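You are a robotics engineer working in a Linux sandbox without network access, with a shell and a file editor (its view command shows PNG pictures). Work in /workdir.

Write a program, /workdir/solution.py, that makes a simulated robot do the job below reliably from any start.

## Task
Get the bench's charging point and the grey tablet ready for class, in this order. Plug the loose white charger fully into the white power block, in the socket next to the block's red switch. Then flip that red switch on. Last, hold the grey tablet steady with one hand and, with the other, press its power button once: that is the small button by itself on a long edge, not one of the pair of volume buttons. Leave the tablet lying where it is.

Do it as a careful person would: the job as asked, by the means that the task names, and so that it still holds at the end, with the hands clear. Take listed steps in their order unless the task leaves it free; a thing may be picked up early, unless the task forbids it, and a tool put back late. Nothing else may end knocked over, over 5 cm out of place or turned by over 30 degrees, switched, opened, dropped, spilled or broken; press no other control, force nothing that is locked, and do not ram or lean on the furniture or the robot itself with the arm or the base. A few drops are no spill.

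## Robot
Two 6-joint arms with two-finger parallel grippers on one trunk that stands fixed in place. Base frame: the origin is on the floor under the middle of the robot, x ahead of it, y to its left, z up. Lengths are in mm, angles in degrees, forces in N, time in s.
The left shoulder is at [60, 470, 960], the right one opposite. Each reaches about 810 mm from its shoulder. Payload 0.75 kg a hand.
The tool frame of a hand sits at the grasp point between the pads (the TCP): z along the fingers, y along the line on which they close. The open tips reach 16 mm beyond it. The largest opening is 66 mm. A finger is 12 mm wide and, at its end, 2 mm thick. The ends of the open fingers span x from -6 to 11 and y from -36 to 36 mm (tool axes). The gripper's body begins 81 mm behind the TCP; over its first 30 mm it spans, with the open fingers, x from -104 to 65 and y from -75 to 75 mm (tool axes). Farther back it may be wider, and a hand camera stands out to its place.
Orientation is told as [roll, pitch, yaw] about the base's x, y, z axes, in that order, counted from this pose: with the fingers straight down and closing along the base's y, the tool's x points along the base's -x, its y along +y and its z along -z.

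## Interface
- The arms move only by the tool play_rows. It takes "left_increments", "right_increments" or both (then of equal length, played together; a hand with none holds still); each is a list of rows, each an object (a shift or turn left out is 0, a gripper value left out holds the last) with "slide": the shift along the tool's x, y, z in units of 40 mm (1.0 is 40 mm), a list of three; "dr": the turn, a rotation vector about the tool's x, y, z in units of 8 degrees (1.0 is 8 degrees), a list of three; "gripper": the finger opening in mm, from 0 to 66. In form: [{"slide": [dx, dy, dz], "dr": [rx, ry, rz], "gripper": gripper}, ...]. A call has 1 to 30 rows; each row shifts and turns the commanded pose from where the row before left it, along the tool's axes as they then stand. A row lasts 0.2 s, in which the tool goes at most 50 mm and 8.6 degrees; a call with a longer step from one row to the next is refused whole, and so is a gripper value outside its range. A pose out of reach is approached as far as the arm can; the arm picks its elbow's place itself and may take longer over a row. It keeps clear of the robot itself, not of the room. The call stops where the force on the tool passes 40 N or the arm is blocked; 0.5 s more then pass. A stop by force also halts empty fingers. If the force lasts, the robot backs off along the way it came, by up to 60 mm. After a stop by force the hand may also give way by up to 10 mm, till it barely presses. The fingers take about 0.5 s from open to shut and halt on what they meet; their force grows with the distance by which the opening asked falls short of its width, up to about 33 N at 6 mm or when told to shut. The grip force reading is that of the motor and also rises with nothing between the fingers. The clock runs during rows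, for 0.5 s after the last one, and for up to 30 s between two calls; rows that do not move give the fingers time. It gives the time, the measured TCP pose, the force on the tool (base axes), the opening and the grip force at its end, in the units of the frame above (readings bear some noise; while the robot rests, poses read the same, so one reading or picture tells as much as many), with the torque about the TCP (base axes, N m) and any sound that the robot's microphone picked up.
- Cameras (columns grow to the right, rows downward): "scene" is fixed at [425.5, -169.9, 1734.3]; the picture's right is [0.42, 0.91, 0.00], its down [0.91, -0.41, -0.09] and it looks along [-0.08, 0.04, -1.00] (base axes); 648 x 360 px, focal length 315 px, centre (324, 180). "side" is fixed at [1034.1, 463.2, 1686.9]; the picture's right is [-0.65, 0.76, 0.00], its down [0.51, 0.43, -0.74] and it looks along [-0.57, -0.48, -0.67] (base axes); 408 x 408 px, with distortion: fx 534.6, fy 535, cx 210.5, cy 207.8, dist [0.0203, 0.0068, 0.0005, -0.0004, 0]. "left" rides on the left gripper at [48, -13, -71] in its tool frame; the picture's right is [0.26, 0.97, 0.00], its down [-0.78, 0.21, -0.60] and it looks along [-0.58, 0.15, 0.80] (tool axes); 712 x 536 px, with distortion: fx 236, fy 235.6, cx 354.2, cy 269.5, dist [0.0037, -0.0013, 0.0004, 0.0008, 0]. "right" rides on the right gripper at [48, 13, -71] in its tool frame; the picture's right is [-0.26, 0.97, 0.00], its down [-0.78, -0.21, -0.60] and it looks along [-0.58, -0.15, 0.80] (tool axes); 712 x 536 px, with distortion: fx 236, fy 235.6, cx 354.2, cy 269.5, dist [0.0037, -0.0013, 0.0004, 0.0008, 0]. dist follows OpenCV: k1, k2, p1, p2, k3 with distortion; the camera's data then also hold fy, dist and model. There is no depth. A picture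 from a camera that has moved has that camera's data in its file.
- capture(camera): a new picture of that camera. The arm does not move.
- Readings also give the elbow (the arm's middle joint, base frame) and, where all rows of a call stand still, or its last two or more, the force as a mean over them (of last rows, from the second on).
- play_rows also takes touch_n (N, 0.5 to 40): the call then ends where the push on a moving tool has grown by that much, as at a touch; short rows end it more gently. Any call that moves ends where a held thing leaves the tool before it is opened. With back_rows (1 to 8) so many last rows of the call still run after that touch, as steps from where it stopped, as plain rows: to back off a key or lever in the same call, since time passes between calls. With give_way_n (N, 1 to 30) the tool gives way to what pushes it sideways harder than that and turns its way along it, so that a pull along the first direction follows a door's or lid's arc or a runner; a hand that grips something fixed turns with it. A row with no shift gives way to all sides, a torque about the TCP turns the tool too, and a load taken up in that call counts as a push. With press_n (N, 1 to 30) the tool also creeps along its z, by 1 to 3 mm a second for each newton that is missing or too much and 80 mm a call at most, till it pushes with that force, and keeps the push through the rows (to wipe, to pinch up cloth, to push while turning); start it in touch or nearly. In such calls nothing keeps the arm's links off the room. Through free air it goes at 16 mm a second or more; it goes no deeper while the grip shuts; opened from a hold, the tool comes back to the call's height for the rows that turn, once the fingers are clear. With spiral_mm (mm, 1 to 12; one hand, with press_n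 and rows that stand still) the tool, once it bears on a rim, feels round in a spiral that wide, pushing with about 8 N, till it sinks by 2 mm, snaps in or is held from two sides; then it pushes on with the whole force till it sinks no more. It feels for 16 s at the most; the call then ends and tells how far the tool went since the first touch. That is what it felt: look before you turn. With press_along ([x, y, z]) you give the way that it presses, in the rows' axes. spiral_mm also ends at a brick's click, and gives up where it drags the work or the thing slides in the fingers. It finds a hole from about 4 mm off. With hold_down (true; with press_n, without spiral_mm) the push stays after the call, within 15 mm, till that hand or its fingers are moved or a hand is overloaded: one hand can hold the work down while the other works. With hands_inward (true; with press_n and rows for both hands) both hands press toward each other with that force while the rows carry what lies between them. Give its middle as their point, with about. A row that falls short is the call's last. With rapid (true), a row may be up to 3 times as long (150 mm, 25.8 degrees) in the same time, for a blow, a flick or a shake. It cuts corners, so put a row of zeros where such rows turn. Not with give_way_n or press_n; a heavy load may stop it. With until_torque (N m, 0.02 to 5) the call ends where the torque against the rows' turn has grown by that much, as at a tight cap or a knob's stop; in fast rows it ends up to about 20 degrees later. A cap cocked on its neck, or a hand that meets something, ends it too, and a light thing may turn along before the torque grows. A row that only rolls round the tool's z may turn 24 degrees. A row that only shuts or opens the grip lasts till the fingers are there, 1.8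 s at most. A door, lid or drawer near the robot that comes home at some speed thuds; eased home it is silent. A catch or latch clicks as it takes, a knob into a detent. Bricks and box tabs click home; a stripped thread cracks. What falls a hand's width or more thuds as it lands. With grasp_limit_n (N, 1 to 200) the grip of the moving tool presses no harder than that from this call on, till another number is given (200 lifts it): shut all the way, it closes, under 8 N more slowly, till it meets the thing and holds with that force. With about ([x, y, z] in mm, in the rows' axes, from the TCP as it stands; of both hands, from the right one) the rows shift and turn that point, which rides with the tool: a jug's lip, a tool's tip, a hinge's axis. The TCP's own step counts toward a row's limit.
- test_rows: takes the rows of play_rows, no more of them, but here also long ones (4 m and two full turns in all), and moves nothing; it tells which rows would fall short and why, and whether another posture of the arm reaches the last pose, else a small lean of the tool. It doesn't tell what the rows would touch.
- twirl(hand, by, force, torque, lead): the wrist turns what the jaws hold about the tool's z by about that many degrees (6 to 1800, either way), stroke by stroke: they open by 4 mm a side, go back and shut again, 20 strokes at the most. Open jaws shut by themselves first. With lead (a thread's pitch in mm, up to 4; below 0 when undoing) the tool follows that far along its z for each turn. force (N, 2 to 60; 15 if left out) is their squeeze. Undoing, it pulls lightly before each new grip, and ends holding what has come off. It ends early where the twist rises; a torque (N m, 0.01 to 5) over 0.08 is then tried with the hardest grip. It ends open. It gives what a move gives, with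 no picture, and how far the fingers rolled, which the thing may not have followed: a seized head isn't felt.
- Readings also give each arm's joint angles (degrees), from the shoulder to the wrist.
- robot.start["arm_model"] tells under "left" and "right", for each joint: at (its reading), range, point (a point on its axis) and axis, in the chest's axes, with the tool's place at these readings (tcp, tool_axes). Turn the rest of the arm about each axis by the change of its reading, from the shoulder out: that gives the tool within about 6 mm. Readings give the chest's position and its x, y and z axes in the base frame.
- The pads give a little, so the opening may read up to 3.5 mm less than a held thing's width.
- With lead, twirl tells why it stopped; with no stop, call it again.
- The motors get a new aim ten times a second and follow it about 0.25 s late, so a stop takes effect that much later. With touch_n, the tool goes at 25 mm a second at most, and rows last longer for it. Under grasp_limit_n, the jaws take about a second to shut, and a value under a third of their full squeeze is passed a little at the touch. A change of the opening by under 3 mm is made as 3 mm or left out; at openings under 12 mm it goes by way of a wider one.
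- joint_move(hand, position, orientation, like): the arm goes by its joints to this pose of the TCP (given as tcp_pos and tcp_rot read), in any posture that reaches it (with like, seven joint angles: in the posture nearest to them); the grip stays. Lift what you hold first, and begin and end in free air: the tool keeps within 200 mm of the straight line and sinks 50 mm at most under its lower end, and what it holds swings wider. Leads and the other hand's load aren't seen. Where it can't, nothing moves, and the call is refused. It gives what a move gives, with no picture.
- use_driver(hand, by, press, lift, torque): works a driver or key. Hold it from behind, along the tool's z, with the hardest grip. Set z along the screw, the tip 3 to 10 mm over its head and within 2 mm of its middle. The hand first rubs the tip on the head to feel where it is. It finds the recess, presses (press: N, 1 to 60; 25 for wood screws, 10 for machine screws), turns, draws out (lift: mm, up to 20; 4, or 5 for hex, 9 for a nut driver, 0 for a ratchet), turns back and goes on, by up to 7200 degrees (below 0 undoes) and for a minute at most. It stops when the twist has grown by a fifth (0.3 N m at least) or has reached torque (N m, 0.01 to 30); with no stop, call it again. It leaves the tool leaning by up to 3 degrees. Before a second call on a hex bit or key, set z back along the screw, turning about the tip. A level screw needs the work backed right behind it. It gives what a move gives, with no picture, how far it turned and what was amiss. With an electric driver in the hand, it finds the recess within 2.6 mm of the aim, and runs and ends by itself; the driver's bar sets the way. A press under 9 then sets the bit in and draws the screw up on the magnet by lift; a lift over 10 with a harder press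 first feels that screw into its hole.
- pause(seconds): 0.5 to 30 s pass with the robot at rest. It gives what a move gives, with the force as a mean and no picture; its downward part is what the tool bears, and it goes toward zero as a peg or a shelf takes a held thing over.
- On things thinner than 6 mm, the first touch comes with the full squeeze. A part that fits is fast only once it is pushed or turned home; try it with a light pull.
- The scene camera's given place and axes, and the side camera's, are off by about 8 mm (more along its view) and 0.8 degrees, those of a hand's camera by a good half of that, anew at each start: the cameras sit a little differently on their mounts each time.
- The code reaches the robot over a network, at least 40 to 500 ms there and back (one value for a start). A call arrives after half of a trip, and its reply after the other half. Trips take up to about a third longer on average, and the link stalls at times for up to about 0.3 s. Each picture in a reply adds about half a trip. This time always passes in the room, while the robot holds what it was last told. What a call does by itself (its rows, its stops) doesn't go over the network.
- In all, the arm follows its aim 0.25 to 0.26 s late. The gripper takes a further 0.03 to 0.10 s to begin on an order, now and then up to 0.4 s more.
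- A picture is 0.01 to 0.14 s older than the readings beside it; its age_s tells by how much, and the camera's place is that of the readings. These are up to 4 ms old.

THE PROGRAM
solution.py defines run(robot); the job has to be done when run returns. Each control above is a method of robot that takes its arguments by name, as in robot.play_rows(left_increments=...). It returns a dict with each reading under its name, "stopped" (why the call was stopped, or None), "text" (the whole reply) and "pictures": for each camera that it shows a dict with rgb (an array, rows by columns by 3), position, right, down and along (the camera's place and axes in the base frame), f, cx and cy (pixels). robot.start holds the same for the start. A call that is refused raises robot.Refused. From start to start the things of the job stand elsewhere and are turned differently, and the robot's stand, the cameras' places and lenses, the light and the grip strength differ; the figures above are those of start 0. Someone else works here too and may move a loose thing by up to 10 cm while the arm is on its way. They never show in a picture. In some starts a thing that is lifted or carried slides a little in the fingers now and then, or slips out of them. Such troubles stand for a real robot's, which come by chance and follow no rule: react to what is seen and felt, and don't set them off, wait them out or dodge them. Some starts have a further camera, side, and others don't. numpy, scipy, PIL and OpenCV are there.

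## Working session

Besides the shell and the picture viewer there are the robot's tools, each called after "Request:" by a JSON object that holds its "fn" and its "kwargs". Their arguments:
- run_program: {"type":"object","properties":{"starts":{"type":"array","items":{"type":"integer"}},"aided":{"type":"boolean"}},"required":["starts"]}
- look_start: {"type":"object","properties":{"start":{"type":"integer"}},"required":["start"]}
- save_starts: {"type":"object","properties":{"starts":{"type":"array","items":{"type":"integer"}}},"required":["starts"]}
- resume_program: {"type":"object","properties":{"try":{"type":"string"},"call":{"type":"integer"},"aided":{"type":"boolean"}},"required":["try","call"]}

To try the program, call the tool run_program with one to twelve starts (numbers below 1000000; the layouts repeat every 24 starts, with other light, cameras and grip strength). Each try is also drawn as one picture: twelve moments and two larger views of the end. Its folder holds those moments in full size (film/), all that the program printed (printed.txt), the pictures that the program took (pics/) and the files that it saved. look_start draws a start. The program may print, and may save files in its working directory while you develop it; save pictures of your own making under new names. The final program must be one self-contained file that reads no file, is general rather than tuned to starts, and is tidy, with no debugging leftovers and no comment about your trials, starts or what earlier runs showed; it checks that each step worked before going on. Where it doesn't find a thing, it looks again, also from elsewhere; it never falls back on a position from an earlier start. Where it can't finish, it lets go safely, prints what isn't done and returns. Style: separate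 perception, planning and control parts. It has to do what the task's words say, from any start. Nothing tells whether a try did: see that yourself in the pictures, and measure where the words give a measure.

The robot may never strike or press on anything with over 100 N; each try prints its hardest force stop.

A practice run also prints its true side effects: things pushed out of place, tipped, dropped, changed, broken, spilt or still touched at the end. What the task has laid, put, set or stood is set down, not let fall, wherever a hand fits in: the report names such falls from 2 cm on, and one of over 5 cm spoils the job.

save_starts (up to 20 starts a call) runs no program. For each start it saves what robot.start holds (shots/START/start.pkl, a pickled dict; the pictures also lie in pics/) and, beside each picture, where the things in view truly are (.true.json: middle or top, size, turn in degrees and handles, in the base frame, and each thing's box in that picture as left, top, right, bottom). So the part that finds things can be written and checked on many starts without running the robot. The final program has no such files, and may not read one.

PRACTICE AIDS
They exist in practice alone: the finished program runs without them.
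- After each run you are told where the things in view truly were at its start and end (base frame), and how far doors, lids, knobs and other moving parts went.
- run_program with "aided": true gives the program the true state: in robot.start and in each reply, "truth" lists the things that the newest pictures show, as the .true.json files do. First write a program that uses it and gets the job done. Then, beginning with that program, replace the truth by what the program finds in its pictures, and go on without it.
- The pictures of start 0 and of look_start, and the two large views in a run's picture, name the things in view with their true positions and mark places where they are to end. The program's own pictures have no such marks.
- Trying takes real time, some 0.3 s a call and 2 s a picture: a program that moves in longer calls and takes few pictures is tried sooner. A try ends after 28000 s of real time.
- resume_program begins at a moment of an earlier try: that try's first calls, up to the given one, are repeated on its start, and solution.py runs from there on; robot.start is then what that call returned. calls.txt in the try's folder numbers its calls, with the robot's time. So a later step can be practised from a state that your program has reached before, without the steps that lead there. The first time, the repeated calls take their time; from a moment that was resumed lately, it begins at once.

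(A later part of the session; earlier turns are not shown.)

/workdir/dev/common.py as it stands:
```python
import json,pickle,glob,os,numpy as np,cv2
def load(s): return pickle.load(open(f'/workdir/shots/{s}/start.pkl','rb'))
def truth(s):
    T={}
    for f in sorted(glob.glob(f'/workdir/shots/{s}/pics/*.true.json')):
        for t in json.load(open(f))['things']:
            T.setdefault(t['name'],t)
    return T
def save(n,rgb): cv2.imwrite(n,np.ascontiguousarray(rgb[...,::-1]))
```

Request:
{"fn": "run_program", "kwargs": {"starts": [0,1,2,3,6,10,12,19], "aided": true}}

```text
start 0: the program crashed; ended at 3 s after 1 calls; force stops 0; side effects: none; picture: runs/006_start0/film.png
truly, at the start (base frame, mm): charger middle [291.0, -62.0, 736.0], turned -65.0 degrees; desk socket middle [627.0, -285.0, 746.0], turned -90.0 degrees; power block switch middle [547.0, -280.0, 748.0], turned to -12.0 degrees (shut -12.0, open 12.0); tablet middle [340.0, 70.0, 710.0], turned 90.0 degrees; grey tablet power button middle [418.0, 2.0, 712.0], slid to -0.0 (shut 0.0, open 0.0); charging plug middle [465.0, 51.0, 708.0], turned 0.0 degrees; charging lead middle [452.0, -59.0, 711.0]
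truly, at the end (base frame, mm): charger middle [291.0, -62.0, 736.0], turned -65.0 degrees; desk socket middle [627.0, -285.0, 746.0], turned -90.0 degrees; power block switch middle [547.0, -280.0, 748.0], turned to -12.0 degrees (shut -12.0, open 12.0); tablet middle [340.0, 70.0, 710.0], turned 90.0 degrees; grey tablet power button middle [418.0, 2.0, 712.0], slid to -0.0 (shut 0.0, open 0.0); tablet middle [510.0, 565.0, 710.0], turned 176.0 degrees; charging lead middle [452.0, -59.0, 711.0]
truly, parts that move: power block switch turns from -12 (shut) to 12 (open) degrees: -12 at the start, -12 to -12 on the way, -12 at the end; grey tablet power button slides from 0 (shut) to 0 (open) mm: -0 at the start, -0 to -0 on the way, -0 at the end
Traceback (most recent call last):
  File "solution.py", line 541, in run
    L.move(frame([330,380,1000],hand_axes(0)))
    ~~~~~~^^^^^^^^^^^^^^^^^^^^^^^^^^^^^^^^^^^^
  File "solution.py", line 488, in move
    stopped = self.follow(path)
  File "solution.py", line 478, in follow
    stopped = self.play(self.rows_through([self.kinematics.forward(aim) for aim in aims]), **options)
  File "solution.py", line 451, in play
    self.read(self.robot.play_rows(**{self.hand + "_increments": rows[first:first + 30]}, **options))
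              ~~~~~~~~~~~~~~~~~~~~^^^^^^^^^^^^^^^^^^^^^^^^^^^^^^^^^^^^^^^^^^^^^^^^^^^^^^^^^^^^^^^^^^
  File "solution.py", line 525, in f
    if o.get('truth'): s.truth={**getattr(s,'truth',{}),**{t['name']:t for t in o['truth'][::-1]}}
                               ^^^^^^^^^^^^^^^^^^^^^^^^^^^^^^^^^^^^^^^^^^^^^^^^^^^^^^^^^^^^^^^^^^^
TypeError: 'function' object is not a mapping

start 1: the program crashed; ended at 4 s after 1 calls; force stops 0; side effects: none; picture: runs/006_start1/film.png
truly, at the start (base frame, mm): charger middle [296.0, -56.0, 736.0], turned -150.0 degrees; desk socket middle [627.0, -285.0, 746.0], turned -90.0 degrees; power block switch middle [547.0, -280.0, 748.0], turned to -12.0 degrees (shut -12.0, open 12.0); tablet middle [340.0, 70.0, 710.0], turned 90.0 degrees; grey tablet power button middle [418.0, 2.0, 712.0], slid to -0.0 (shut 0.0, open 0.0); charging plug middle [465.0, 51.0, 708.0], turned 0.0 degrees; charging lead middle [501.0, -76.0, 711.0]; spray bottle trigger middle [780.0, 13.0, 930.0], turned to -0.0 degrees (shut 0.0, open 20.0)
truly, at the end (base frame, mm): charger middle [296.0, -56.0, 736.0], turned -150.0 degrees; desk socket middle [627.0, -285.0, 746.0], turned -90.0 degrees; power block switch middle [547.0, -280.0, 748.0], turned to -12.0 degrees (shut -12.0, open 12.0); tablet middle [340.0, 70.0, 710.0], turned 90.0 degrees; grey tablet power button middle [418.0, 2.0, 712.0], slid to -0.0 (shut 0.0, open 0.0); tablet middle [510.0, 565.0, 710.0], turned 176.0 degrees
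truly, parts that move: power block switch turns from -12 (shut) to 12 (open) degrees: -12 at the start, -12 to -12 on the way, -12 at the end; grey tablet power button slides from 0 (shut) to 0 (open) mm: -0 at the start, -0 to -0 on the way, -0 at the end; spray bottle trigger turns from 0 (shut) to 20 (open) degrees: -0 at the start, -0 to -0 on the way, -0 at the end
Traceback (most recent call last):
  File "solution.py", line 541, in run
    L.move(frame([330,380,1000],hand_axes(0)))
    ~~~~~~^^^^^^^^^^^^^^^^^^^^^^^^^^^^^^^^^^^^
  File "solution.py", line 488, in move
    stopped = self.follow(path)
  File "solution.py", line 478, in follow
    stopped = self.play(self.rows_through([self.kinematics.forward(aim) for aim in aims]), **options)
  File "solution.py", line 451, in play
    self.read(self.robot.play_rows(**{self.hand + "_increments": rows[first:first + 30]}, **options))
              ~~~~~~~~~~~~~~~~~~~~^^^^^^^^^^^^^^^^^^^^^^^^^^^^^^^^^^^^^^^^^^^^^^^^^^^^^^^^^^^^^^^^^^
  File "solution.py", line 525, in f
    if o.get('truth'): s.truth={**getattr(s,'truth',{}),**{t['name']:t for t in o['truth'][::-1]}}
                               ^^^^^^^^^^^^^^^^^^^^^^^^^^^^^^^^^^^^^^^^^^^^^^^^^^^^^^^^^^^^^^^^^^^
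TypeError: 'function' object is not a mapping

start 2: the program crashed; ended at 3 s after 1 calls; force stops 0; side effects: none; picture: runs/006_start2/film.png
truly, at the start (base frame, mm): charger middle [282.0, -137.0, 736.0], turned 130.0 degrees; desk socket middle [627.0, -285.0, 746.0], turned -90.0 degrees; power block switch middle [547.0, -280.0, 748.0], turned to -12.0 degrees (shut -12.0, open 12.0); tablet middle [340.0, 70.0, 710.0], turned 90.0 degrees; charging plug middle [465.0, 51.0, 708.0], turned 0.0 degrees; charging lead middle [489.0, -143.0, 710.0]
truly, at the end (base frame, mm): charger middle [282.0, -137.0, 736.0], turned 130.0 degrees; desk socket middle [627.0, -285.0, 746.0], turned -90.0 degrees; power block switch middle [547.0, -280.0, 748.0], turned to -12.0 degrees (shut -12.0, open 12.0); tablet middle [340.0, 70.0, 710.0], turned 90.0 degrees; tablet middle [510.0, 565.0, 710.0], turned 176.0 degrees; charging lead middle [489.0, -143.0, 710.0]
truly, parts that move: power block switch turns from -12 (shut) to 12 (open) degrees: -12 at the start, -12 to -12 on the way, -12 at the end
Traceback (most recent call last):
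  File "solution.py", line 541, in run
    L.move(frame([330,380,1000],hand_axes(0)))
    ~~~~~~^^^^^^^^^^^^^^^^^^^^^^^^^^^^^^^^^^^^
  File "solution.py", line 488, in move
    stopped = self.follow(path)
  File "solution.py", line 478, in follow
    stopped = self.play(self.rows_through([self.kinematics.forward(aim) for aim in aims]), **options)
  File "solution.py", line 451, in play
    self.read(self.robot.play_rows(**{self.hand + "_increments": rows[first:first + 30]}, **options))
              ~~~~~~~~~~~~~~~~~~~~^^^^^^^^^^^^^^^^^^^^^^^^^^^^^^^^^^^^^^^^^^^^^^^^^^^^^^^^^^^^^^^^^^
  File "solution.py", line 525, in f
    if o.get('truth'): s.truth={**getattr(s,'truth',{}),**{t['name']:t for t in o['truth'][::-1]}}
                               ^^^^^^^^^^^^^^^^^^^^^^^^^^^^^^^^^^^^^^^^^^^^^^^^^^^^^^^^^^^^^^^^^^^
TypeError: 'function' object is not a mapping

start 3: the program crashed; ended at 3 s after 1 calls; force stops 0; side effects: none; picture: runs/006_start3/film.png
truly, at the start (base frame, mm): charger middle [350.0, -7.0, 736.0], turned 3.0 degrees; desk socket middle [577.0, -235.0, 746.0], turned -90.0 degrees; power block switch middle [497.0, -230.0, 748.0], turned to -12.0 degrees (shut -12.0, open 12.0); tablet middle [290.0, 120.0, 710.0], turned 90.0 degrees; charging plug middle [415.0, 101.0, 708.0], turned 0.0 degrees; charging lead middle [444.0, 14.0, 710.0]; spray bottle trigger middle [730.0, 63.0, 930.0], turned to -0.0 degrees (shut 0.0, open 20.0); spray bottle middle [730.0, 100.0, 840.0], turned 90.0 degrees
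truly, at the end (base frame, mm): charger middle [350.0, -7.0, 736.0], turned 3.0 degrees; desk socket middle [577.0, -235.0, 746.0], turned -90.0 degrees; power block switch middle [497.0, -230.0, 748.0], turned to -12.0 degrees (shut -12.0, open 12.0); tablet middle [290.0, 120.0, 710.0], turned 90.0 degrees; tablet middle [460.0, 615.0, 710.0], turned 176.0 degrees; charging plug middle [415.0, 101.0, 708.0], turned 0.0 degrees; highlighter middle [671.0, 315.0, 713.0], turned 95.0 degrees
truly, parts that move: power block switch turns from -12 (shut) to 12 (open) degrees: -12 at the start, -12 to -12 on the way, -12 at the end; spray bottle trigger turns from 0 (shut) to 20 (open) degrees: -0 at the start, -0 to -0 on the way, -0 at the end
Traceback (most recent call last):
  File "solution.py", line 541, in run
    L.move(frame([330,380,1000],hand_axes(0)))
    ~~~~~~^^^^^^^^^^^^^^^^^^^^^^^^^^^^^^^^^^^^
  File "solution.py", line 488, in move
    stopped = self.follow(path)
  File "solution.py", line 478, in follow
    stopped = self.play(self.rows_through([self.kinematics.forward(aim) for aim in aims]), **options)
  File "solution.py", line 451, in play
    self.read(self.robot.play_rows(**{self.hand + "_increments": rows[first:first + 30]}, **options))
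              ~~~~~~~~~~~~~~~~~~~~^^^^^^^^^^^^^^^^^^^^^^^^^^^^^^^^^^^^^^^^^^^^^^^^^^^^^^^^^^^^^^^^^^
  File "solution.py", line 525, in f
    if o.get('truth'): s.truth={**getattr(s,'truth',{}),**{t['name']:t for t in o['truth'][::-1]}}
                               ^^^^^^^^^^^^^^^^^^^^^^^^^^^^^^^^^^^^^^^^^^^^^^^^^^^^^^^^^^^^^^^^^^^
TypeError: 'function' object is not a mapping

start 6: the program crashed; ended at 3 s after 1 calls; force stops 0; side effects: none; picture: runs/006_start6/film.png
truly, at the start (base frame, mm): charger middle [237.0, -100.0, 736.0], turned 145.0 degrees; desk socket middle [577.0, -235.0, 746.0], turned -90.0 degrees; power block switch middle [497.0, -230.0, 748.0], turned to -12.0 degrees (shut -12.0, open 12.0); tablet middle [290.0, 120.0, 710.0], turned 90.0 degrees; grey tablet power button middle [368.0, 52.0, 712.0], slid to -0.0 (shut 0.0, open 0.0); charging plug middle [415.0, 101.0, 708.0], turned 0.0 degrees; charging lead middle [448.0, -89.0, 710.0]; spray bottle trigger middle [730.0, 63.0, 930.0], turned to -0.0 degrees (shut 0.0, open 20.0); spray bottle middle [730.0, 100.0, 840.0], turned 90.0 degrees
truly, at the end (base frame, mm): charger middle [237.0, -100.0, 736.0], turned 145.0 degrees; desk socket middle [577.0, -235.0, 746.0], turned -90.0 degrees; power block switch middle [497.0, -230.0, 748.0], turned to -12.0 degrees (shut -12.0, open 12.0); tablet middle [290.0, 120.0, 710.0], turned 90.0 degrees; grey tablet power button middle [368.0, 52.0, 712.0], slid to -0.0 (shut 0.0, open 0.0); charging lead middle [448.0, -89.0, 710.0]; tablet middle [460.0, 615.0, 710.0], turned 176.0 degrees; charging plug middle [415.0, 101.0, 708.0], turned 0.0 degrees; highlighter middle [671.0, 315.0, 713.0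], turned 95.0 degrees
truly, parts that move: power block switch turns from -12 (shut) to 12 (open) degrees: -12 at the start, -12 to -12 on the way, -12 at the end; grey tablet power button slides from 0 (shut) to 0 (open) mm: -0 at the start, -0 to -0 on the way, -0 at the end; spray bottle trigger turns from 0 (shut) to 20 (open) degrees: -0 at the start, -0 to -0 on the way, -0 at the end
Traceback (most recent call last):
  File "solution.py", line 541, in run
    L.move(frame([330,380,1000],hand_axes(0)))
    ~~~~~~^^^^^^^^^^^^^^^^^^^^^^^^^^^^^^^^^^^^
  File "solution.py", line 488, in move
    stopped = self.follow(path)
  File "solution.py", line 478, in follow
    stopped = self.play(self.rows_through([self.kinematics.forward(aim) for aim in aims]), **options)
  File "solution.py", line 451, in play
    self.read(self.robot.play_rows(**{self.hand + "_increments": rows[first:first + 30]}, **options))
              ~~~~~~~~~~~~~~~~~~~~^^^^^^^^^^^^^^^^^^^^^^^^^^^^^^^^^^^^^^^^^^^^^^^^^^^^^^^^^^^^^^^^^^
  File "solution.py", line 525, in f
    if o.get('truth'): s.truth={**getattr(s,'truth',{}),**{t['name']:t for t in o['truth'][::-1]}}
                               ^^^^^^^^^^^^^^^^^^^^^^^^^^^^^^^^^^^^^^^^^^^^^^^^^^^^^^^^^^^^^^^^^^^
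TypeError: 'function' object is not a mapping

start 10: the program crashed; ended at 2 s after 1 calls; force stops 0; side effects: none; picture: runs/006_start10/film.png
truly, at the start (base frame, mm): charger middle [367.0, 49.0, 736.0], turned 112.0 degrees; desk socket middle [627.0, -185.0, 746.0], turned -90.0 degrees; power block switch middle [547.0, -180.0, 748.0], turned to -12.0 degrees (shut -12.0, open 12.0); tablet middle [340.0, 170.0, 710.0], turned 90.0 degrees; grey tablet power button middle [418.0, 102.0, 712.0], slid to -0.0 (shut 0.0, open 0.0); charging plug middle [465.0, 151.0, 708.0], turned 0.0 degrees; charging lead middle [539.0, 4.0, 711.0]
truly, at the end (base frame, mm): charger middle [367.0, 49.0, 736.0], turned 112.0 degrees; desk socket middle [627.0, -185.0, 746.0], turned -90.0 degrees; power block switch middle [547.0, -180.0, 748.0], turned to -12.0 degrees (shut -12.0, open 12.0); tablet middle [340.0, 170.0, 710.0], turned 90.0 degrees; grey tablet power button middle [418.0, 102.0, 712.0], slid to -0.0 (shut 0.0, open 0.0); charging plug middle [465.0, 151.0, 708.0], turned 0.0 degrees; charging lead middle [539.0, 4.0, 711.0]; tablet middle [510.0, 665.0, 710.0], turned 176.0 degrees
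truly, parts that move: power block switch turns from -12 (shut) to 12 (open) degrees: -12 at the start, -12 to -12 on the way, -12 at the end; grey tablet power button slides from 0 (shut) to 0 (open) mm: -0 at the start, -0 to -0 on the way, -0 at the end
Traceback (most recent call last):
  File "solution.py", line 541, in run
    L.move(frame([330,380,1000],hand_axes(0)))
    ~~~~~~^^^^^^^^^^^^^^^^^^^^^^^^^^^^^^^^^^^^
  File "solution.py", line 488, in move
    stopped = self.follow(path)
  File "solution.py", line 478, in follow
    stopped = self.play(self.rows_through([self.kinematics.forward(aim) for aim in aims]), **options)
  File "solution.py", line 451, in play
    self.read(self.robot.play_rows(**{self.hand + "_increments": rows[first:first + 30]}, **options))
              ~~~~~~~~~~~~~~~~~~~~^^^^^^^^^^^^^^^^^^^^^^^^^^^^^^^^^^^^^^^^^^^^^^^^^^^^^^^^^^^^^^^^^^
  File "solution.py", line 525, in f
    if o.get('truth'): s.truth={**getattr(s,'truth',{}),**{t['name']:t for t in o['truth'][::-1]}}
                               ^^^^^^^^^^^^^^^^^^^^^^^^^^^^^^^^^^^^^^^^^^^^^^^^^^^^^^^^^^^^^^^^^^^
TypeError: 'function' object is not a mapping

start 12: the program crashed; ended at 3 s after 1 calls; force stops 0; side effects: none; picture: runs/006_start12/film.png
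truly, at the start (base frame, mm): charger middle [320.0, 6.0, 736.0], turned 78.0 degrees; desk socket middle [627.0, -185.0, 746.0], turned -90.0 degrees; power block switch middle [547.0, -180.0, 748.0], turned to -12.0 degrees (shut -12.0, open 12.0); tablet middle [340.0, 170.0, 710.0], turned 90.0 degrees; charging plug middle [465.0, 151.0, 708.0], turned 0.0 degrees; charging lead middle [484.0, -35.0, 710.0]
truly, at the end (base frame, mm): charger middle [320.0, 6.0, 736.0], turned 78.0 degrees; desk socket middle [627.0, -185.0, 746.0], turned -90.0 degrees; power block switch middle [547.0, -180.0, 748.0], turned to -12.0 degrees (shut -12.0, open 12.0); tablet middle [340.0, 170.0, 710.0], turned 90.0 degrees; charging plug middle [465.0, 151.0, 708.0], turned 0.0 degrees; charging lead middle [484.0, -35.0, 710.0]; tablet middle [510.0, 665.0, 710.0], turned 176.0 degrees
truly, parts that move: power block switch turns from -12 (shut) to 12 (open) degrees: -12 at the start, -12 to -12 on the way, -12 at the end
Traceback (most recent call last):
  File "solution.py", line 541, in run
    L.move(frame([330,380,1000],hand_axes(0)))
    ~~~~~~^^^^^^^^^^^^^^^^^^^^^^^^^^^^^^^^^^^^
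  File "solution.py", line 488, in move
    stopped = self.follow(path)
  File "solution.py", line 478, in follow
    stopped = self.play(self.rows_through([self.kinematics.forward(aim) for aim in aims]), **options)
  File "solution.py", line 451, in play
    self.read(self.robot.play_rows(**{self.hand + "_increments": rows[first:first + 30]}, **options))
              ~~~~~~~~~~~~~~~~~~~~^^^^^^^^^^^^^^^^^^^^^^^^^^^^^^^^^^^^^^^^^^^^^^^^^^^^^^^^^^^^^^^^^^
  File "solution.py", line 525, in f
    if o.get('truth'): s.truth={**getattr(s,'truth',{}),**{t['name']:t for t in o['truth'][::-1]}}
                               ^^^^^^^^^^^^^^^^^^^^^^^^^^^^^^^^^^^^^^^^^^^^^^^^^^^^^^^^^^^^^^^^^^^
TypeError: 'function' object is not a mapping

start 19: the program crashed; ended at 3 s after 1 calls; force stops 0; side effects: none; picture: runs/006_start19/film.png
truly, at the start (base frame, mm): charger middle [350.0, -57.0, 737.0], turned 53.0 degrees; desk socket middle [627.0, -235.0, 746.0], turned -90.0 degrees; power block switch middle [547.0, -230.0, 748.0], turned to -12.0 degrees (shut -12.0, open 12.0); tablet middle [340.0, 120.0, 710.0], turned 90.0 degrees; grey tablet power button middle [418.0, 52.0, 712.0], slid to -0.0 (shut 0.0, open 0.0); charging plug middle [465.0, 101.0, 708.0], turned 0.0 degrees; charging lead middle [490.0, -88.0, 711.0]; spray bottle trigger middle [780.0, 63.0, 930.0], turned to -0.0 degrees (shut 0.0, open 20.0)
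truly, at the end (base frame, mm): charger middle [350.0, -57.0, 737.0], turned 53.0 degrees; desk socket middle [627.0, -235.0, 746.0], turned -90.0 degrees; power block switch middle [547.0, -230.0, 748.0], turned to -12.0 degrees (shut -12.0, open 12.0); tablet middle [340.0, 120.0, 710.0], turned 90.0 degrees; grey tablet power button middle [418.0, 52.0, 712.0], slid to -0.0 (shut 0.0, open 0.0); charging lead middle [490.0, -88.0, 711.0]; tablet middle [510.0, 615.0, 710.0], turned 176.0 degrees; charging plug middle [465.0, 101.0, 708.0], turned 0.0 degrees
truly, parts that move: power block switch turns from -12 (shut) to 12 (open) degrees: -12 at the start, -12 to -12 on the way, -12 at the end; grey tablet power button slides from 0 (shut) to 0 (open) mm: -0 at the start, -0 to -0 on the way, -0 at the end; spray bottle trigger turns from 0 (shut) to 20 (open) degrees: -0 at the start, -0 to -0 on the way, -0 at the end
Traceback (most recent call last):
  File "solution.py", line 541, in run
    L.move(frame([330,380,1000],hand_axes(0)))
    ~~~~~~^^^^^^^^^^^^^^^^^^^^^^^^^^^^^^^^^^^^
  File "solution.py", line 488, in move
    stopped = self.follow(path)
  File "solution.py", line 478, in follow
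    stopped = self.play(self.rows_through([self.kinematics.forward(aim) for aim in aims]), **options)
  File "solution.py", line 451, in play
    self.read(self.robot.play_rows(**{self.hand + "_increments": rows[first:first + 30]}, **options))
              ~~~~~~~~~~~~~~~~~~~~^^^^^^^^^^^^^^^^^^^^^^^^^^^^^^^^^^^^^^^^^^^^^^^^^^^^^^^^^^^^^^^^^^
  File "solution.py", line 525, in f
    if o.get('truth'): s.truth={**getattr(s,'truth',{}),**{t['name']:t for t in o['truth'][::-1]}}
                               ^^^^^^^^^^^^^^^^^^^^^^^^^^^^^^^^^^^^^^^^^^^^^^^^^^^^^^^^^^^^^^^^^^^
TypeError: 'function' object is not a mapping
```

```bash
cd /workdir; ls -la . src dev runs; cat dev/rec.py dev/mk.sh dev/e3.py dev/lib.py
```

```text
.:
total 64
drwxr-xr-x  9 agent agent  4096 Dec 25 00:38 .
drwxr-xr-x 22 root  root   4096 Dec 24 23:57 ..
drwxr-xr-x  2 agent agent  4096 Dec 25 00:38 __pycache__
drwxr-xr-x  2 agent agent  4096 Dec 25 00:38 dev
drwxr-xr-x  2 agent agent  4096 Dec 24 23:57 pics
drwxr-xr-x 12 agent agent  4096 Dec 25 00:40 runs
drwxr-xr-x 62 agent agent  4096 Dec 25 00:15 shots
-rw-r--r--  1 agent agent 26528 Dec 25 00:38 solution.py
drwxr-xr-x  2 agent agent  4096 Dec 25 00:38 src
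drwxr-xr-x  3 agent agent  4096 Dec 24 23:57 start0

dev:
total 20760
drwxr-xr-x 2 agent agent    4096 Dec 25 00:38 .
drwxr-xr-x 9 agent agent    4096 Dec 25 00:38 ..
-rw-r--r-- 1 agent agent  829262 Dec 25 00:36 a.png
-rw-r--r-- 1 agent agent 1540863 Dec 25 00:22 b.png
-rw-r--r-- 1 agent agent    1726 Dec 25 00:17 base.py
-rw-r--r-- 1 agent agent    1203 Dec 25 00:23 base2.py
-rw-r--r-- 1 agent agent     380 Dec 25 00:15 common.py
-rw-r--r-- 1 agent agent    1320 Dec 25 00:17 e1.py
-rw-r--r-- 1 agent agent    1570 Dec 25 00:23 e2.py
-rw-r--r-- 1 agent agent    1790 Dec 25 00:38 e3.py
-rw-r--r-- 1 agent agent    3550 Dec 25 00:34 fingerfit.py
-rw-r--r-- 1 agent agent    1244 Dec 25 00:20 kin.py
-rw-r--r-- 1 agent agent    1199 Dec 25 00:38 lib.py
-rw-r--r-- 1 agent agent 4208964 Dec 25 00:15 m0.png
-rw-r--r-- 1 agent agent 4428122 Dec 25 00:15 m1.png
-rw-r--r-- 1 agent agent 4294308 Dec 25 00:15 m2.png
-rw-r--r-- 1 agent agent 4237385 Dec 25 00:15 m3.png
-rwxr-xr-x 1 agent agent     111 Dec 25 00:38 mk.sh
-rw-r--r-- 1 agent agent     675 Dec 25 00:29 mont.py
-rw-r--r-- 1 agent agent    1252 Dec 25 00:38 rec.py
-rw-r--r-- 1 agent agent 1640375 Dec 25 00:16 side.png
-rw-r--r-- 1 agent agent    1636 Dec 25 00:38 vis0.py

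runs:
total 48
drwxr-xr-x 12 agent agent 4096 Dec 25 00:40 .
drwxr-xr-x  9 agent agent 4096 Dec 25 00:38 ..
drwxr-xr-x  4 agent agent 4096 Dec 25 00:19 004_start0
drwxr-xr-x  4 agent agent 4096 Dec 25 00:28 005_start0
drwxr-xr-x  4 agent agent 4096 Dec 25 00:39 006_start0
drwxr-xr-x  4 agent agent 4096 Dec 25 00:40 006_start1
drwxr-xr-x  4 agent agent 4096 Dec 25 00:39 006_start10
drwxr-xr-x  4 agent agent 4096 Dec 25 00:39 006_start12
drwxr-xr-x  4 agent agent 4096 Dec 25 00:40 006_start19
drwxr-xr-x  4 agent agent 4096 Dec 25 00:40 006_start2
drwxr-xr-x  4 agent agent 4096 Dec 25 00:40 006_start3
drwxr-xr-x  4 agent agent 4096 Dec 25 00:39 006_start6

src:
total 44
drwxr-xr-x 2 agent agent 4096 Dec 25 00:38 .
drwxr-xr-x 9 agent agent 4096 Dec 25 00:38 ..
-rw-r--r-- 1 agent agent 1914 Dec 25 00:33 a_geometry.py
-rw-r--r-- 1 agent agent 9440 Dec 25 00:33 b_view.py
-rw-r--r-- 1 agent agent 3261 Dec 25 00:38 c_models.py
-rw-r--r-- 1 agent agent 4444 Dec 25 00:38 m_plan.py
-rw-r--r-- 1 agent agent 4427 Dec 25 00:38 p_control.py

import pickle as _pk, time as _tm
np.set_printoptions(precision=2,suppress=True,linewidth=200)
LOG=[]; _NOTES=[]
def note(*a):
    _NOTES.append(' '.join(str(x) for x in a)); open('notes.txt','a').write(_NOTES[-1]+'\n')
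class Rec:
    def __init__(s,r): s._r=r; s.start=r.start; s.Refused=r.Refused; LOG.append(('start',r.start))
    def __getattr__(s,n):
        def f(**k):
            o=getattr(s._r,n)(**k); LOG.append((n,o)); s.n=len(LOG)-1
            if o.get('truth'): s.truth={**getattr(s,'truth',{}),**{t['name']:t for t in o['truth'][::-1]}}
            return o
        return f
def dump():
    for n,o in LOG:
        for p in o.get('pictures',{}).values():
            if not isinstance(p['rgb'],bytes): p['rgb']=cv2.imencode('.webp',np.ascontiguousarray(p['rgb'][...,::-1]),[cv2.IMWRITE_WEBP_QUALITY,101])[1].tobytes()
    _pk.dump(LOG,open('log.pkl','wb'))
def tag(name,**k): LOG.append(('tag',dict(name=name,**k)))
def say(arm,t=''):
    o=arm.reply; extra=[l for l in o['text'].split('\n') if not l.startswith(('left','right','chest','clock'))]
    note(len([1 for n,_ in LOG if n not in('tag','start')]),t,'t',o['clock'],arm.pose[:3,3],'q',arm.joints.round(1),'F',arm.force,'w',arm.opening,o[arm.hand+'_gripper_force'],extra or '')
#!/bin/bash
cd /workdir; cat src/[a-y]_*.py dev/rec.py dev/$1 > solution.py; python3 -m py_compile solution.py
def run(robot):
    robot=Rec(robot); T={t['name']:t for t in robot.start['truth'][::-1]}
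    try:
        R,L=Arm(robot,'right'),Arm(robot,'left')
        L.move(frame([330,380,1000],hand_axes(0)))
        so=np.array(T['desk socket']['centre'])+[0,0,10]; ch=np.array(T['charger']['centre'])+[0,0,9.5]; yaw=T['charger']['yaw']
        tb=np.array([so[0]-287,so[1]+355,715.]); tag('truth',so=so,ch=ch,yaw=yaw,tb=tb)
        def shot(name,P,**k):
            R.move(P,**k); say(R,name+str(gap(R.pose,P))); tag(name); R.look()
        R.move(frame([330,-400,950],hand_axes(0))); tag('scene'); robot.capture(camera='scene')
        shot('blk',frame(so+[-60,0,140],hand_axes(20,10)))
        R.calibrate_camera(); tag('mount',mount=R.mount,stated=R.stated_mount)
        shot('blk',frame(so+[-20,-20,80],hand_axes(20,25)))
        shot('blk',frame(so+[0,-30,75],hand_axes(90,35)),within=1.5)
        R.move(frame(so+[-60,0,140],hand_axes(45,15)))
        shot('tab',frame(tb+[60,-100,150],hand_axes(90,0)))
        R.grip(40); tag('grip'); R.look(); R.grip(66)
        shot('chtop',frame(ch+[0,0,110],hand_axes(60,0)))
        best=None
        for side in(180,0):
          for lean in (35,30,25):
            P=frame(ch+[0,0,10],hand_axes(yaw+side,lean)); m=min(R.kinematics.margin(R.kinematics.posture(shifted(P@frame([0,0,-d]),[0,0,h]))) for d,h in((0,0),(70,20)))
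            if place(P,[0,0,-250])[0]<235: continue
            sc=min(m,10)+lean*.3+(side==180)*3
            if m>0 and (best is None or sc>best[0]): best=(sc,P,side,lean)
        note('grasp',best[2:]);P=best[1]
        R.move(shifted(P@frame([0,0,-70]),[0,0,70]))
        shot('chlean',shifted(P@frame([0,0,-70]),[0,0,20]),within=3)
        shot('chlean',shifted(P@frame([0,0,-55]),[0,0,5]),within=3)
    finally: dump()
import glob,pickle,json,sys
for _f in sorted(glob.glob('/workdir/src/[a-y]_*.py')): exec(compile(open(_f).read(),_f,'exec'),globals())
from common import load,truth,save
from vis0 import pics,getlog
np.set_printoptions(precision=2,suppress=True,linewidth=200)
def toolpose(o,h): return frame(o[h+'_tcp_pos'],Rotation.from_euler('xyz',o[h+'_tcp_rot'],degrees=True).as_matrix()@FINGERS_DOWN)
def draw(view,model,pose,im=None,k=1,col=(0,255,0)):
    if im is None: im=cv2.resize(view.rgb,None,fx=k,fy=k,interpolation=cv2.INTER_CUBIC)
    e=visible_edges(view,model,pose); P=place(pose,e.point); u=(view.project(P)+.5)*k-.5; n=view.outward(P,e.along@pose[:3,:3].T)
    for a,b in zip(u,n): cv2.line(im,tuple((a*16).astype(int)),tuple(((a+b*4)*16).astype(int)),col,1,cv2.LINE_AA,4)
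    return im
def crop(im,c,w,h,k=1): return cv2.getRectSubPix(im,(w,h),(float(c[0]*k),float(c[1]*k)))
def grid(ims,cols,name='/workdir/dev/a.png'):
    ims=list(ims)
    while len(ims)%cols: ims.append(ims[0]*0)
    save(name,np.vstack([np.hstack(ims[i:i+cols]) for i in range(0,len(ims),cols)]))
def label(im,t): cv2.putText(im,str(t),(3,14),0,.45,(0,0,0),3);cv2.putText(im,str(t),(3,14),0,.45,(255,255,0),1); return im
```

```bash
cd /workdir; cat src/a_geometry.py src/b_view.py src/c_models.py
```

```text
"""Plug in the charger, switch the power block on, and press the grey tablet's power button.

The file has four parts: geometry, perception, planning and control; the job's steps come last.
Poses are 4x4 matrices in the base frame, lengths are in mm and angles in degrees.
"""
from collections import namedtuple
from itertools import product

import cv2
import numpy as np
from scipy.spatial import ConvexHull
from scipy.spatial.transform import Rotation

# ======================================================================================
# Geometry
# ======================================================================================

X, Y, Z = np.eye(3)
FINGERS_DOWN = np.diag([-1.0, 1.0, -1.0])
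inv = np.linalg.inv
norm = np.linalg.norm


def unit(v):
    v = np.asarray(v, float)
    return v / np.maximum(norm(v, axis=-1, keepdims=True), 1e-9)


def frame(position=(0, 0, 0), rotation=np.eye(3)):
    pose = np.eye(4)
    pose[:3, :3], pose[:3, 3] = rotation, position
    return pose


def turn(axis, degrees):
    return Rotation.from_rotvec(np.asarray(axis) * degrees, degrees=True).as_matrix()


def place(pose, points):
    return np.asarray(points, float) @ pose[:3, :3].T + pose[:3, 3]


def shifted(pose, shift):
    return frame(pose[:3, 3] + shift, pose[:3, :3])


def nudged(pose, step):
    """The pose moved by a step (shift, rotation vector) along and about its own axes."""
    return pose @ frame(step[:3], turn(step[3:], 1.0))


def step_between(start, end):
    """The step that `nudged` needs to get from one pose to the other."""
    change = inv(start) @ end
    return np.r_[change[:3, 3], Rotation.from_matrix(change[:3, :3]).as_rotvec(degrees=True)]


def gap(a, b):
    """Distance and angle between two poses."""
    step = step_between(a, b)
    return norm(step[:3]), norm(step[3:])


def heading(direction):
    return np.degrees(np.arctan2(direction[1], direction[0]))


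# ======================================================================================
# Perception: pictures, and fitting a model's edges to them
# ======================================================================================

# An edge point has a place, a direction (the inside lies to its left), a look and a weight.
Edges = namedtuple("Edges", "point along look weight")
Fit = namedtuple("Fit", "pose support seen spread")

# Looks: how (lightness, warmth, redness) inside differ from outside, scaled to a clear edge.
DARKER, LIGHTER, REDDER, COOLER, ANY, LINE = range(6)
CONTRAST = np.array([[-5, 0, 0], [5, 0, 0], [0, 0, 6], [0, -8, 0], [8, 14, 0], [-25, 0, 0]], np.float32)


def joined(parts):
    return Edges(*(np.concatenate(column) for column in zip(*parts)))


def segment(start, end, look, count, weight=1.0):
    start, end = np.asarray(start, float), np.asarray(end, float)
    share = (np.arange(count)[:, None] + 0.5) / count
    return Edges(start + share * (end - start), np.tile(unit(end - start), (count, 1)),
                 np.full(count, look), np.full(count, weight))


def circle(centre, radius, look, count, weight=1.0):
    angle = np.arange(count) * 2 * np.pi / count
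    outward = np.c_[np.cos(angle), np.sin(angle), np.zeros(count)]
    return Edges(centre + radius * outward, np.cross(Z, outward), np.full(count, look), np.full(count, weight))


def box_outline(pose, half, radius, eye, look, spacing, weight=1.0):
    """The outline of a box with rounded edges, as seen from a point."""
    eye, core, parts = place(inv(pose), eye), np.asarray(half) - radius, []
    for axis in range(3):
        across = [(axis + 1) % 3, (axis + 2) % 3]
        direction = np.eye(3)[axis]
        for signs in product((-1, 1), repeat=2):
            middle = np.zeros(3)
            middle[across] = signs * core[across]
            to_eye = (eye - middle) * (1 - direction)
            cosine = min(radius / norm(to_eye), 1.0)
            for way in (-1, 1):
                outward = cosine * unit(to_eye) + way * np.sqrt(1 - cosine ** 2) * np.cross(direction, unit(to_eye))
                if (outward[across] * signs).min() >= 0:
                    touch, reach = middle + radius * outward, way * core[axis] * direction
                    parts.append(segment(place(pose, touch - reach), place(pose, touch + reach), look,
                                         int(2 * core[axis] / spacing) + 1, weight))
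    return joined(parts)


class View:
    """A picture with its camera's pose and the convex bodies that block its sight."""

    def __init__(self, picture, pose=None, blockers=()):
        axes = np.column_stack([picture["right"], picture["down"], picture["along"]])
        self.pose = frame(picture["position"], Rotation.from_matrix(axes).as_matrix()) if pose is None else pose
        self.focal = np.array([picture["f"], picture.get("fy", picture["f"])])
        self.centre = np.array([picture["cx"], picture["cy"]]) - 0.5
        self.distortion = picture.get("dist", np.zeros(5))
        self.blockers = list(blockers)
        self.rgb = np.asarray(picture["rgb"])
        red, green, blue = np.log(self.rgb.astype(np.float32) + 12).transpose(2, 0, 1)
        self.channels = np.dstack([(red + green + blue) / 3, red - blue, red - green])
        self.blurred = {}

    @property
    def eye(self):
        return self.pose[:3, 3]

    def project(self, points):
        local = (points - self.eye) @ self.pose[:3, :3]
        depth = np.maximum(local[..., 2], 1e-3)
        x, y = local[..., 0] / depth, local[..., 1] / depth
        k1, k2, p1, p2, k3 = self.distortion
        r = np.minimum(x * x + y * y, 4.0)
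        gain = 1 + r * (k1 + r * (k2 + r * k3))
        bent = np.stack([x * gain + 2 * p1 * x * y + p2 * (r + 2 * x * x),
                         y * gain + 2 * p2 * x * y + p1 * (r + 2 * y * y)], -1)
        return np.clip(bent * self.focal + self.centre, -1e4, 1e4)

    def sees(self, points, border=3):
        """Which points are inside the picture with no blocker before them."""
        pixels = self.project(points)
        seen = ((pixels >= border) & (pixels < np.array(self.rgb.shape[1::-1]) - border)).all(-1)
        for faces in self.blockers:
            slope = (points - self.eye) @ faces[:, :3].T
            crossing = -(faces[:, :3] @ self.eye + faces[:, 3]) / np.where(slope == 0, 1e-9, slope)
            enters = np.where(slope < 0, crossing, 0).max(-1)
            leaves = np.where(slope >= 0, crossing, 1).min(-1)
            seen &= enters >= np.minimum(leaves, 1)
        return seen

    def sample(self, pixels, blur=0.7):
        if blur not in self.blurred:
            self.blurred[blur] = cv2.GaussianBlur(self.channels, (0, 0), blur)
        return cv2.remap(self.blurred[blur], pixels.astype(np.float32), None, cv2.INTER_LINEAR,
                         borderMode=cv2.BORDER_REPLICATE)

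    def outward(self, points, along):
        direction = unit(self.project(points + 0.1 * along) - self.project(points))
        return np.stack([-direction[..., 1], direction[..., 0]], -1)

    def edge_strength(self, pixels, outward, look, scale):
        """How clearly each pixel (rows of edge points) shows its edge: 1 and more is clear."""
        blur, gain, line = 0.7 * scale, CONTRAST[look], look == LINE
        offset = outward * np.where(line, 2.0 * scale, 1.2 * scale)[:, None]
        inside, outside = self.sample(pixels - offset, blur), self.sample(pixels + offset, blur)
        step = (inside - outside) * gain
        strength = np.where(look == ANY, norm(step, axis=-1), step.sum(-1))
        if line.any():
            dip = ((self.sample(pixels, blur) - (inside + outside) / 2) * gain).sum(-1)
            strength = np.where(line, scale * (dip - 0.3 * np.abs(step[..., 0])), strength)
        return strength


def solid(corners):
    """The faces of the convex body with these corners."""
    return np.unique(ConvexHull(corners).equations.round(6), axis=0)


def visible_edges(view, model, pose):
    edges = model(place(inv(pose), view.eye))
    seen = view.sees(place(pose, edges.point))
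    return Edges(*(column[seen] for column in edges))


def search_pose(view, model, prior, sigma, scales):
    """Coarse-to-fine random search for the step from the prior pose that explains most edges."""
    random = np.random.default_rng(0)
    steps = np.vstack([np.zeros(6), random.normal(size=(2999, 6)) * sigma * [1, 1, 1, 0.6, 0.6, 0.6]])
    best = np.zeros(6)
    for stage, scale in enumerate(scales):
        pose = nudged(prior, best)
        edges = visible_edges(view, model, pose)
        if len(edges.point) < 8:
            break
        outward = view.outward(place(pose, edges.point), edges.along @ pose[:3, :3].T)
        turns = Rotation.from_rotvec(steps[:, 3:], degrees=True).as_matrix()
        points = place(prior, edges.point @ turns.transpose(0, 2, 1) + steps[:, None, :3])
        strength = np.tanh(view.edge_strength(view.project(points), outward, edges.look, scale))
        score = strength @ edges.weight / edges.weight.sum() - 0.004 * ((steps / sigma) ** 2).sum(1)
        leaders = steps[np.argsort(-score)[:25]]
        best = leaders[0]
        noise = random.normal(size=(40, 25, 6)) * sigma * 0.45 * 0.72 ** stage
        steps = np.vstack([leaders, (leaders + noise * random.uniform(0.2, 1, (40, 25, 1))).reshape(-1, 6)])
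    return best


def fit_model(view, model, prior, sigma, scales=(4, 4, 3, 3, 2, 2, 1.5, 1.5)):
    """The pose near the prior (sigma: its doubt, in its own axes) at which the model fits the view.

    The model gives its edges for an eye point in its own frame.
    """
    sigma = np.asarray(sigma, float)
    step = search_pose(view, model, prior, sigma, scales) if scales else np.zeros(6)
    for reach in (5, 4, 3, 2, 2, 1.5):
        pose = nudged(prior, step)
        edges = visible_edges(view, model, pose)
        if len(edges.point) < 8:
            return Fit(prior, 0.0, 0, sigma)
        points = place(pose, edges.point)
        pixels, outward = view.project(points), view.outward(points, edges.along @ pose[:3, :3].T)
        offsets = np.arange(-reach - 1, reach + 1.01, 0.2)
        strength = view.edge_strength(pixels + offsets[:, None, None] * outward, outward, edges.look, 1.0)
        peak = (strength[1:-1] >= strength[:-2]) & (strength[1:-1] >= strength[2:])
        merit = np.where(peak, np.tanh(strength[1:-1] / 2), 0) * np.exp(-(offsets[1:-1, None] / reach) ** 2)
        pick = merit.argmax(0) + 1
        miss = offsets[pick]
        clear = np.clip(strength[pick, np.arange(len(pick))] * 2 - 0.3, 0, 1) * (merit.max(0) > 0)
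        slopes = np.column_stack([
            ((view.project(place(nudged(prior, step + 0.01 * axis), edges.point)) - pixels) * outward).sum(1) / 0.01
            for axis in np.eye(6)])
        change = np.zeros(6)
        for tolerance in (reach, reach / 2, reach / 3, reach / 3):
            weight = edges.weight * clear / (1 + ((miss - slopes @ change) / tolerance) ** 2) ** 2
            knowledge = slopes.T @ (slopes * weight[:, None]) + np.diag(sigma ** -2.0)
            change = np.linalg.solve(knowledge, slopes.T @ (weight * miss) - step / sigma ** 2)
        step = step + change
    agrees = clear * (np.abs(miss - slopes @ change) < 1.2)
    return Fit(nudged(prior, step), float(agrees @ edges.weight / edges.weight.sum()), len(miss),
               np.sqrt(np.diag(inv(knowledge))))


# ======================================================================================
# Perception: the shapes of the things
# ======================================================================================

# Power block: the origin is on the face of the socket next to the switch, x leads away from the switch.
BLOCK_HEIGHT = 51.0
SOCKET_PITCH, PLATE_HALF, RING_RADIUS, HOLE_RADIUS, PIN_OFFSET = 90.0, 41.0, 25.0, 2.6, 9.5
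ROCKER_PIVOT, ROCKER_HALF, ROCKER_TILT = np.array([-80.0, 5.0, -9.0]), np.array([15.0, 10.0, 7.0]), 12.0

# Charger: the origin is the middle of its body, the pins point along -z and the lead along -x.
CHARGER_HALF, CHARGER_ROUNDING, PIN_LENGTH, PIN_RADIUS = np.array([22.0, 15.0, 22.0]), 4.0, 19.0, 2.0
PIN_TIPS = np.array([0.0, 0.0, -CHARGER_HALF[2] - PIN_LENGTH])

# Tablet: the origin is the middle of its screen, x runs along its long edges.
TABLET_HALF, TABLET_THICKNESS, SCREEN_HALF = np.array([106.5, 68.5]), 10.0, np.array([96.0, 60.0])


def rectangle(centre, half, look, spacing, inset=0.0, weight=1.0):
    """The four level edges round a centre, each shortened at both ends by the inset."""
    corners = centre + np.array([[-1, -1, 0], [1, -1, 0], [1, 1, 0], [-1, 1, 0]]) * np.r_[half, 0]
    parts = []
    for start, end in zip(corners, np.roll(corners, -1, 0)):
        trim = inset * unit(end - start)
        parts.append(segment(start + trim, end - trim, look, int(norm(end - start) / spacing), weight))
    return parts


def rocker_model(tilt):
    pose = frame(ROCKER_PIVOT, turn(Y, tilt))

    def model(eye):
        edges = box_outline(pose, ROCKER_HALF, 1.0, eye, REDDER, 4.0)
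        return Edges(*(column[edges.point[:, 2] > ROCKER_PIVOT[2]] for column in edges))
    return model


def block_model(eye):
    parts = []
    for centre in (np.zeros(3), SOCKET_PITCH * X):
        parts.append(circle(centre, RING_RADIUS, LINE, 40))
        parts += [circle(centre + side * PIN_OFFSET * Y, HOLE_RADIUS, DARKER, 10, 2.0) for side in (-1, 1)]
    return joined(parts + [rocker_model(-ROCKER_TILT)(eye)])


def charger_model(eye):
    return box_outline(np.eye(4), CHARGER_HALF, CHARGER_ROUNDING, eye, ANY, 2.0)


def tablet_model(eye):
    return joined(rectangle(np.zeros(3), SCREEN_HALF, DARKER, 5.0, 4.0))


# Finger: its outline from the tip back, in the tool's axes and for an opening of zero.
FINGER_TIP = np.array([[8.4, 0.3, 16.8], [-1.8, 0.15, 16.8]])
FINGER_SLOPES = np.array([[0.21, 0.415, -1.0], [-0.333, 0.084, -1.0]])


def finger_model(opening):
    parts = []
    for side in (1, -1):
        tip = FINGER_TIP + opening / 2 * Y
        chain = np.array([tip[0] + 40 * FINGER_SLOPES[0], tip[0], tip[1], tip[1] + 40 * FINGER_SLOPES[1]])
        chain = (chain * [1, side, 1])[::side]
        parts += [segment(a, b, DARKER, count) for a, b, count in zip(chain, chain[1:], (16, 5, 16))]
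    edges = joined(parts)
    return lambda eye: edges


def finger_solids(tool, opening):
    """Bodies slightly larger than the two fingers."""
    corners = [(x, y, 18.0) for x in (-3.5, 10.0) for y in (-0.5, 2.0)]
    corners += [(x, y, -50.0) for x in (-26.0, 25.0) for y in (4.0, 32.0)]
    return [solid(place(tool, (np.array(corners) + opening / 2 * Y) * [1, side, 1])) for side in (1, -1)]
```

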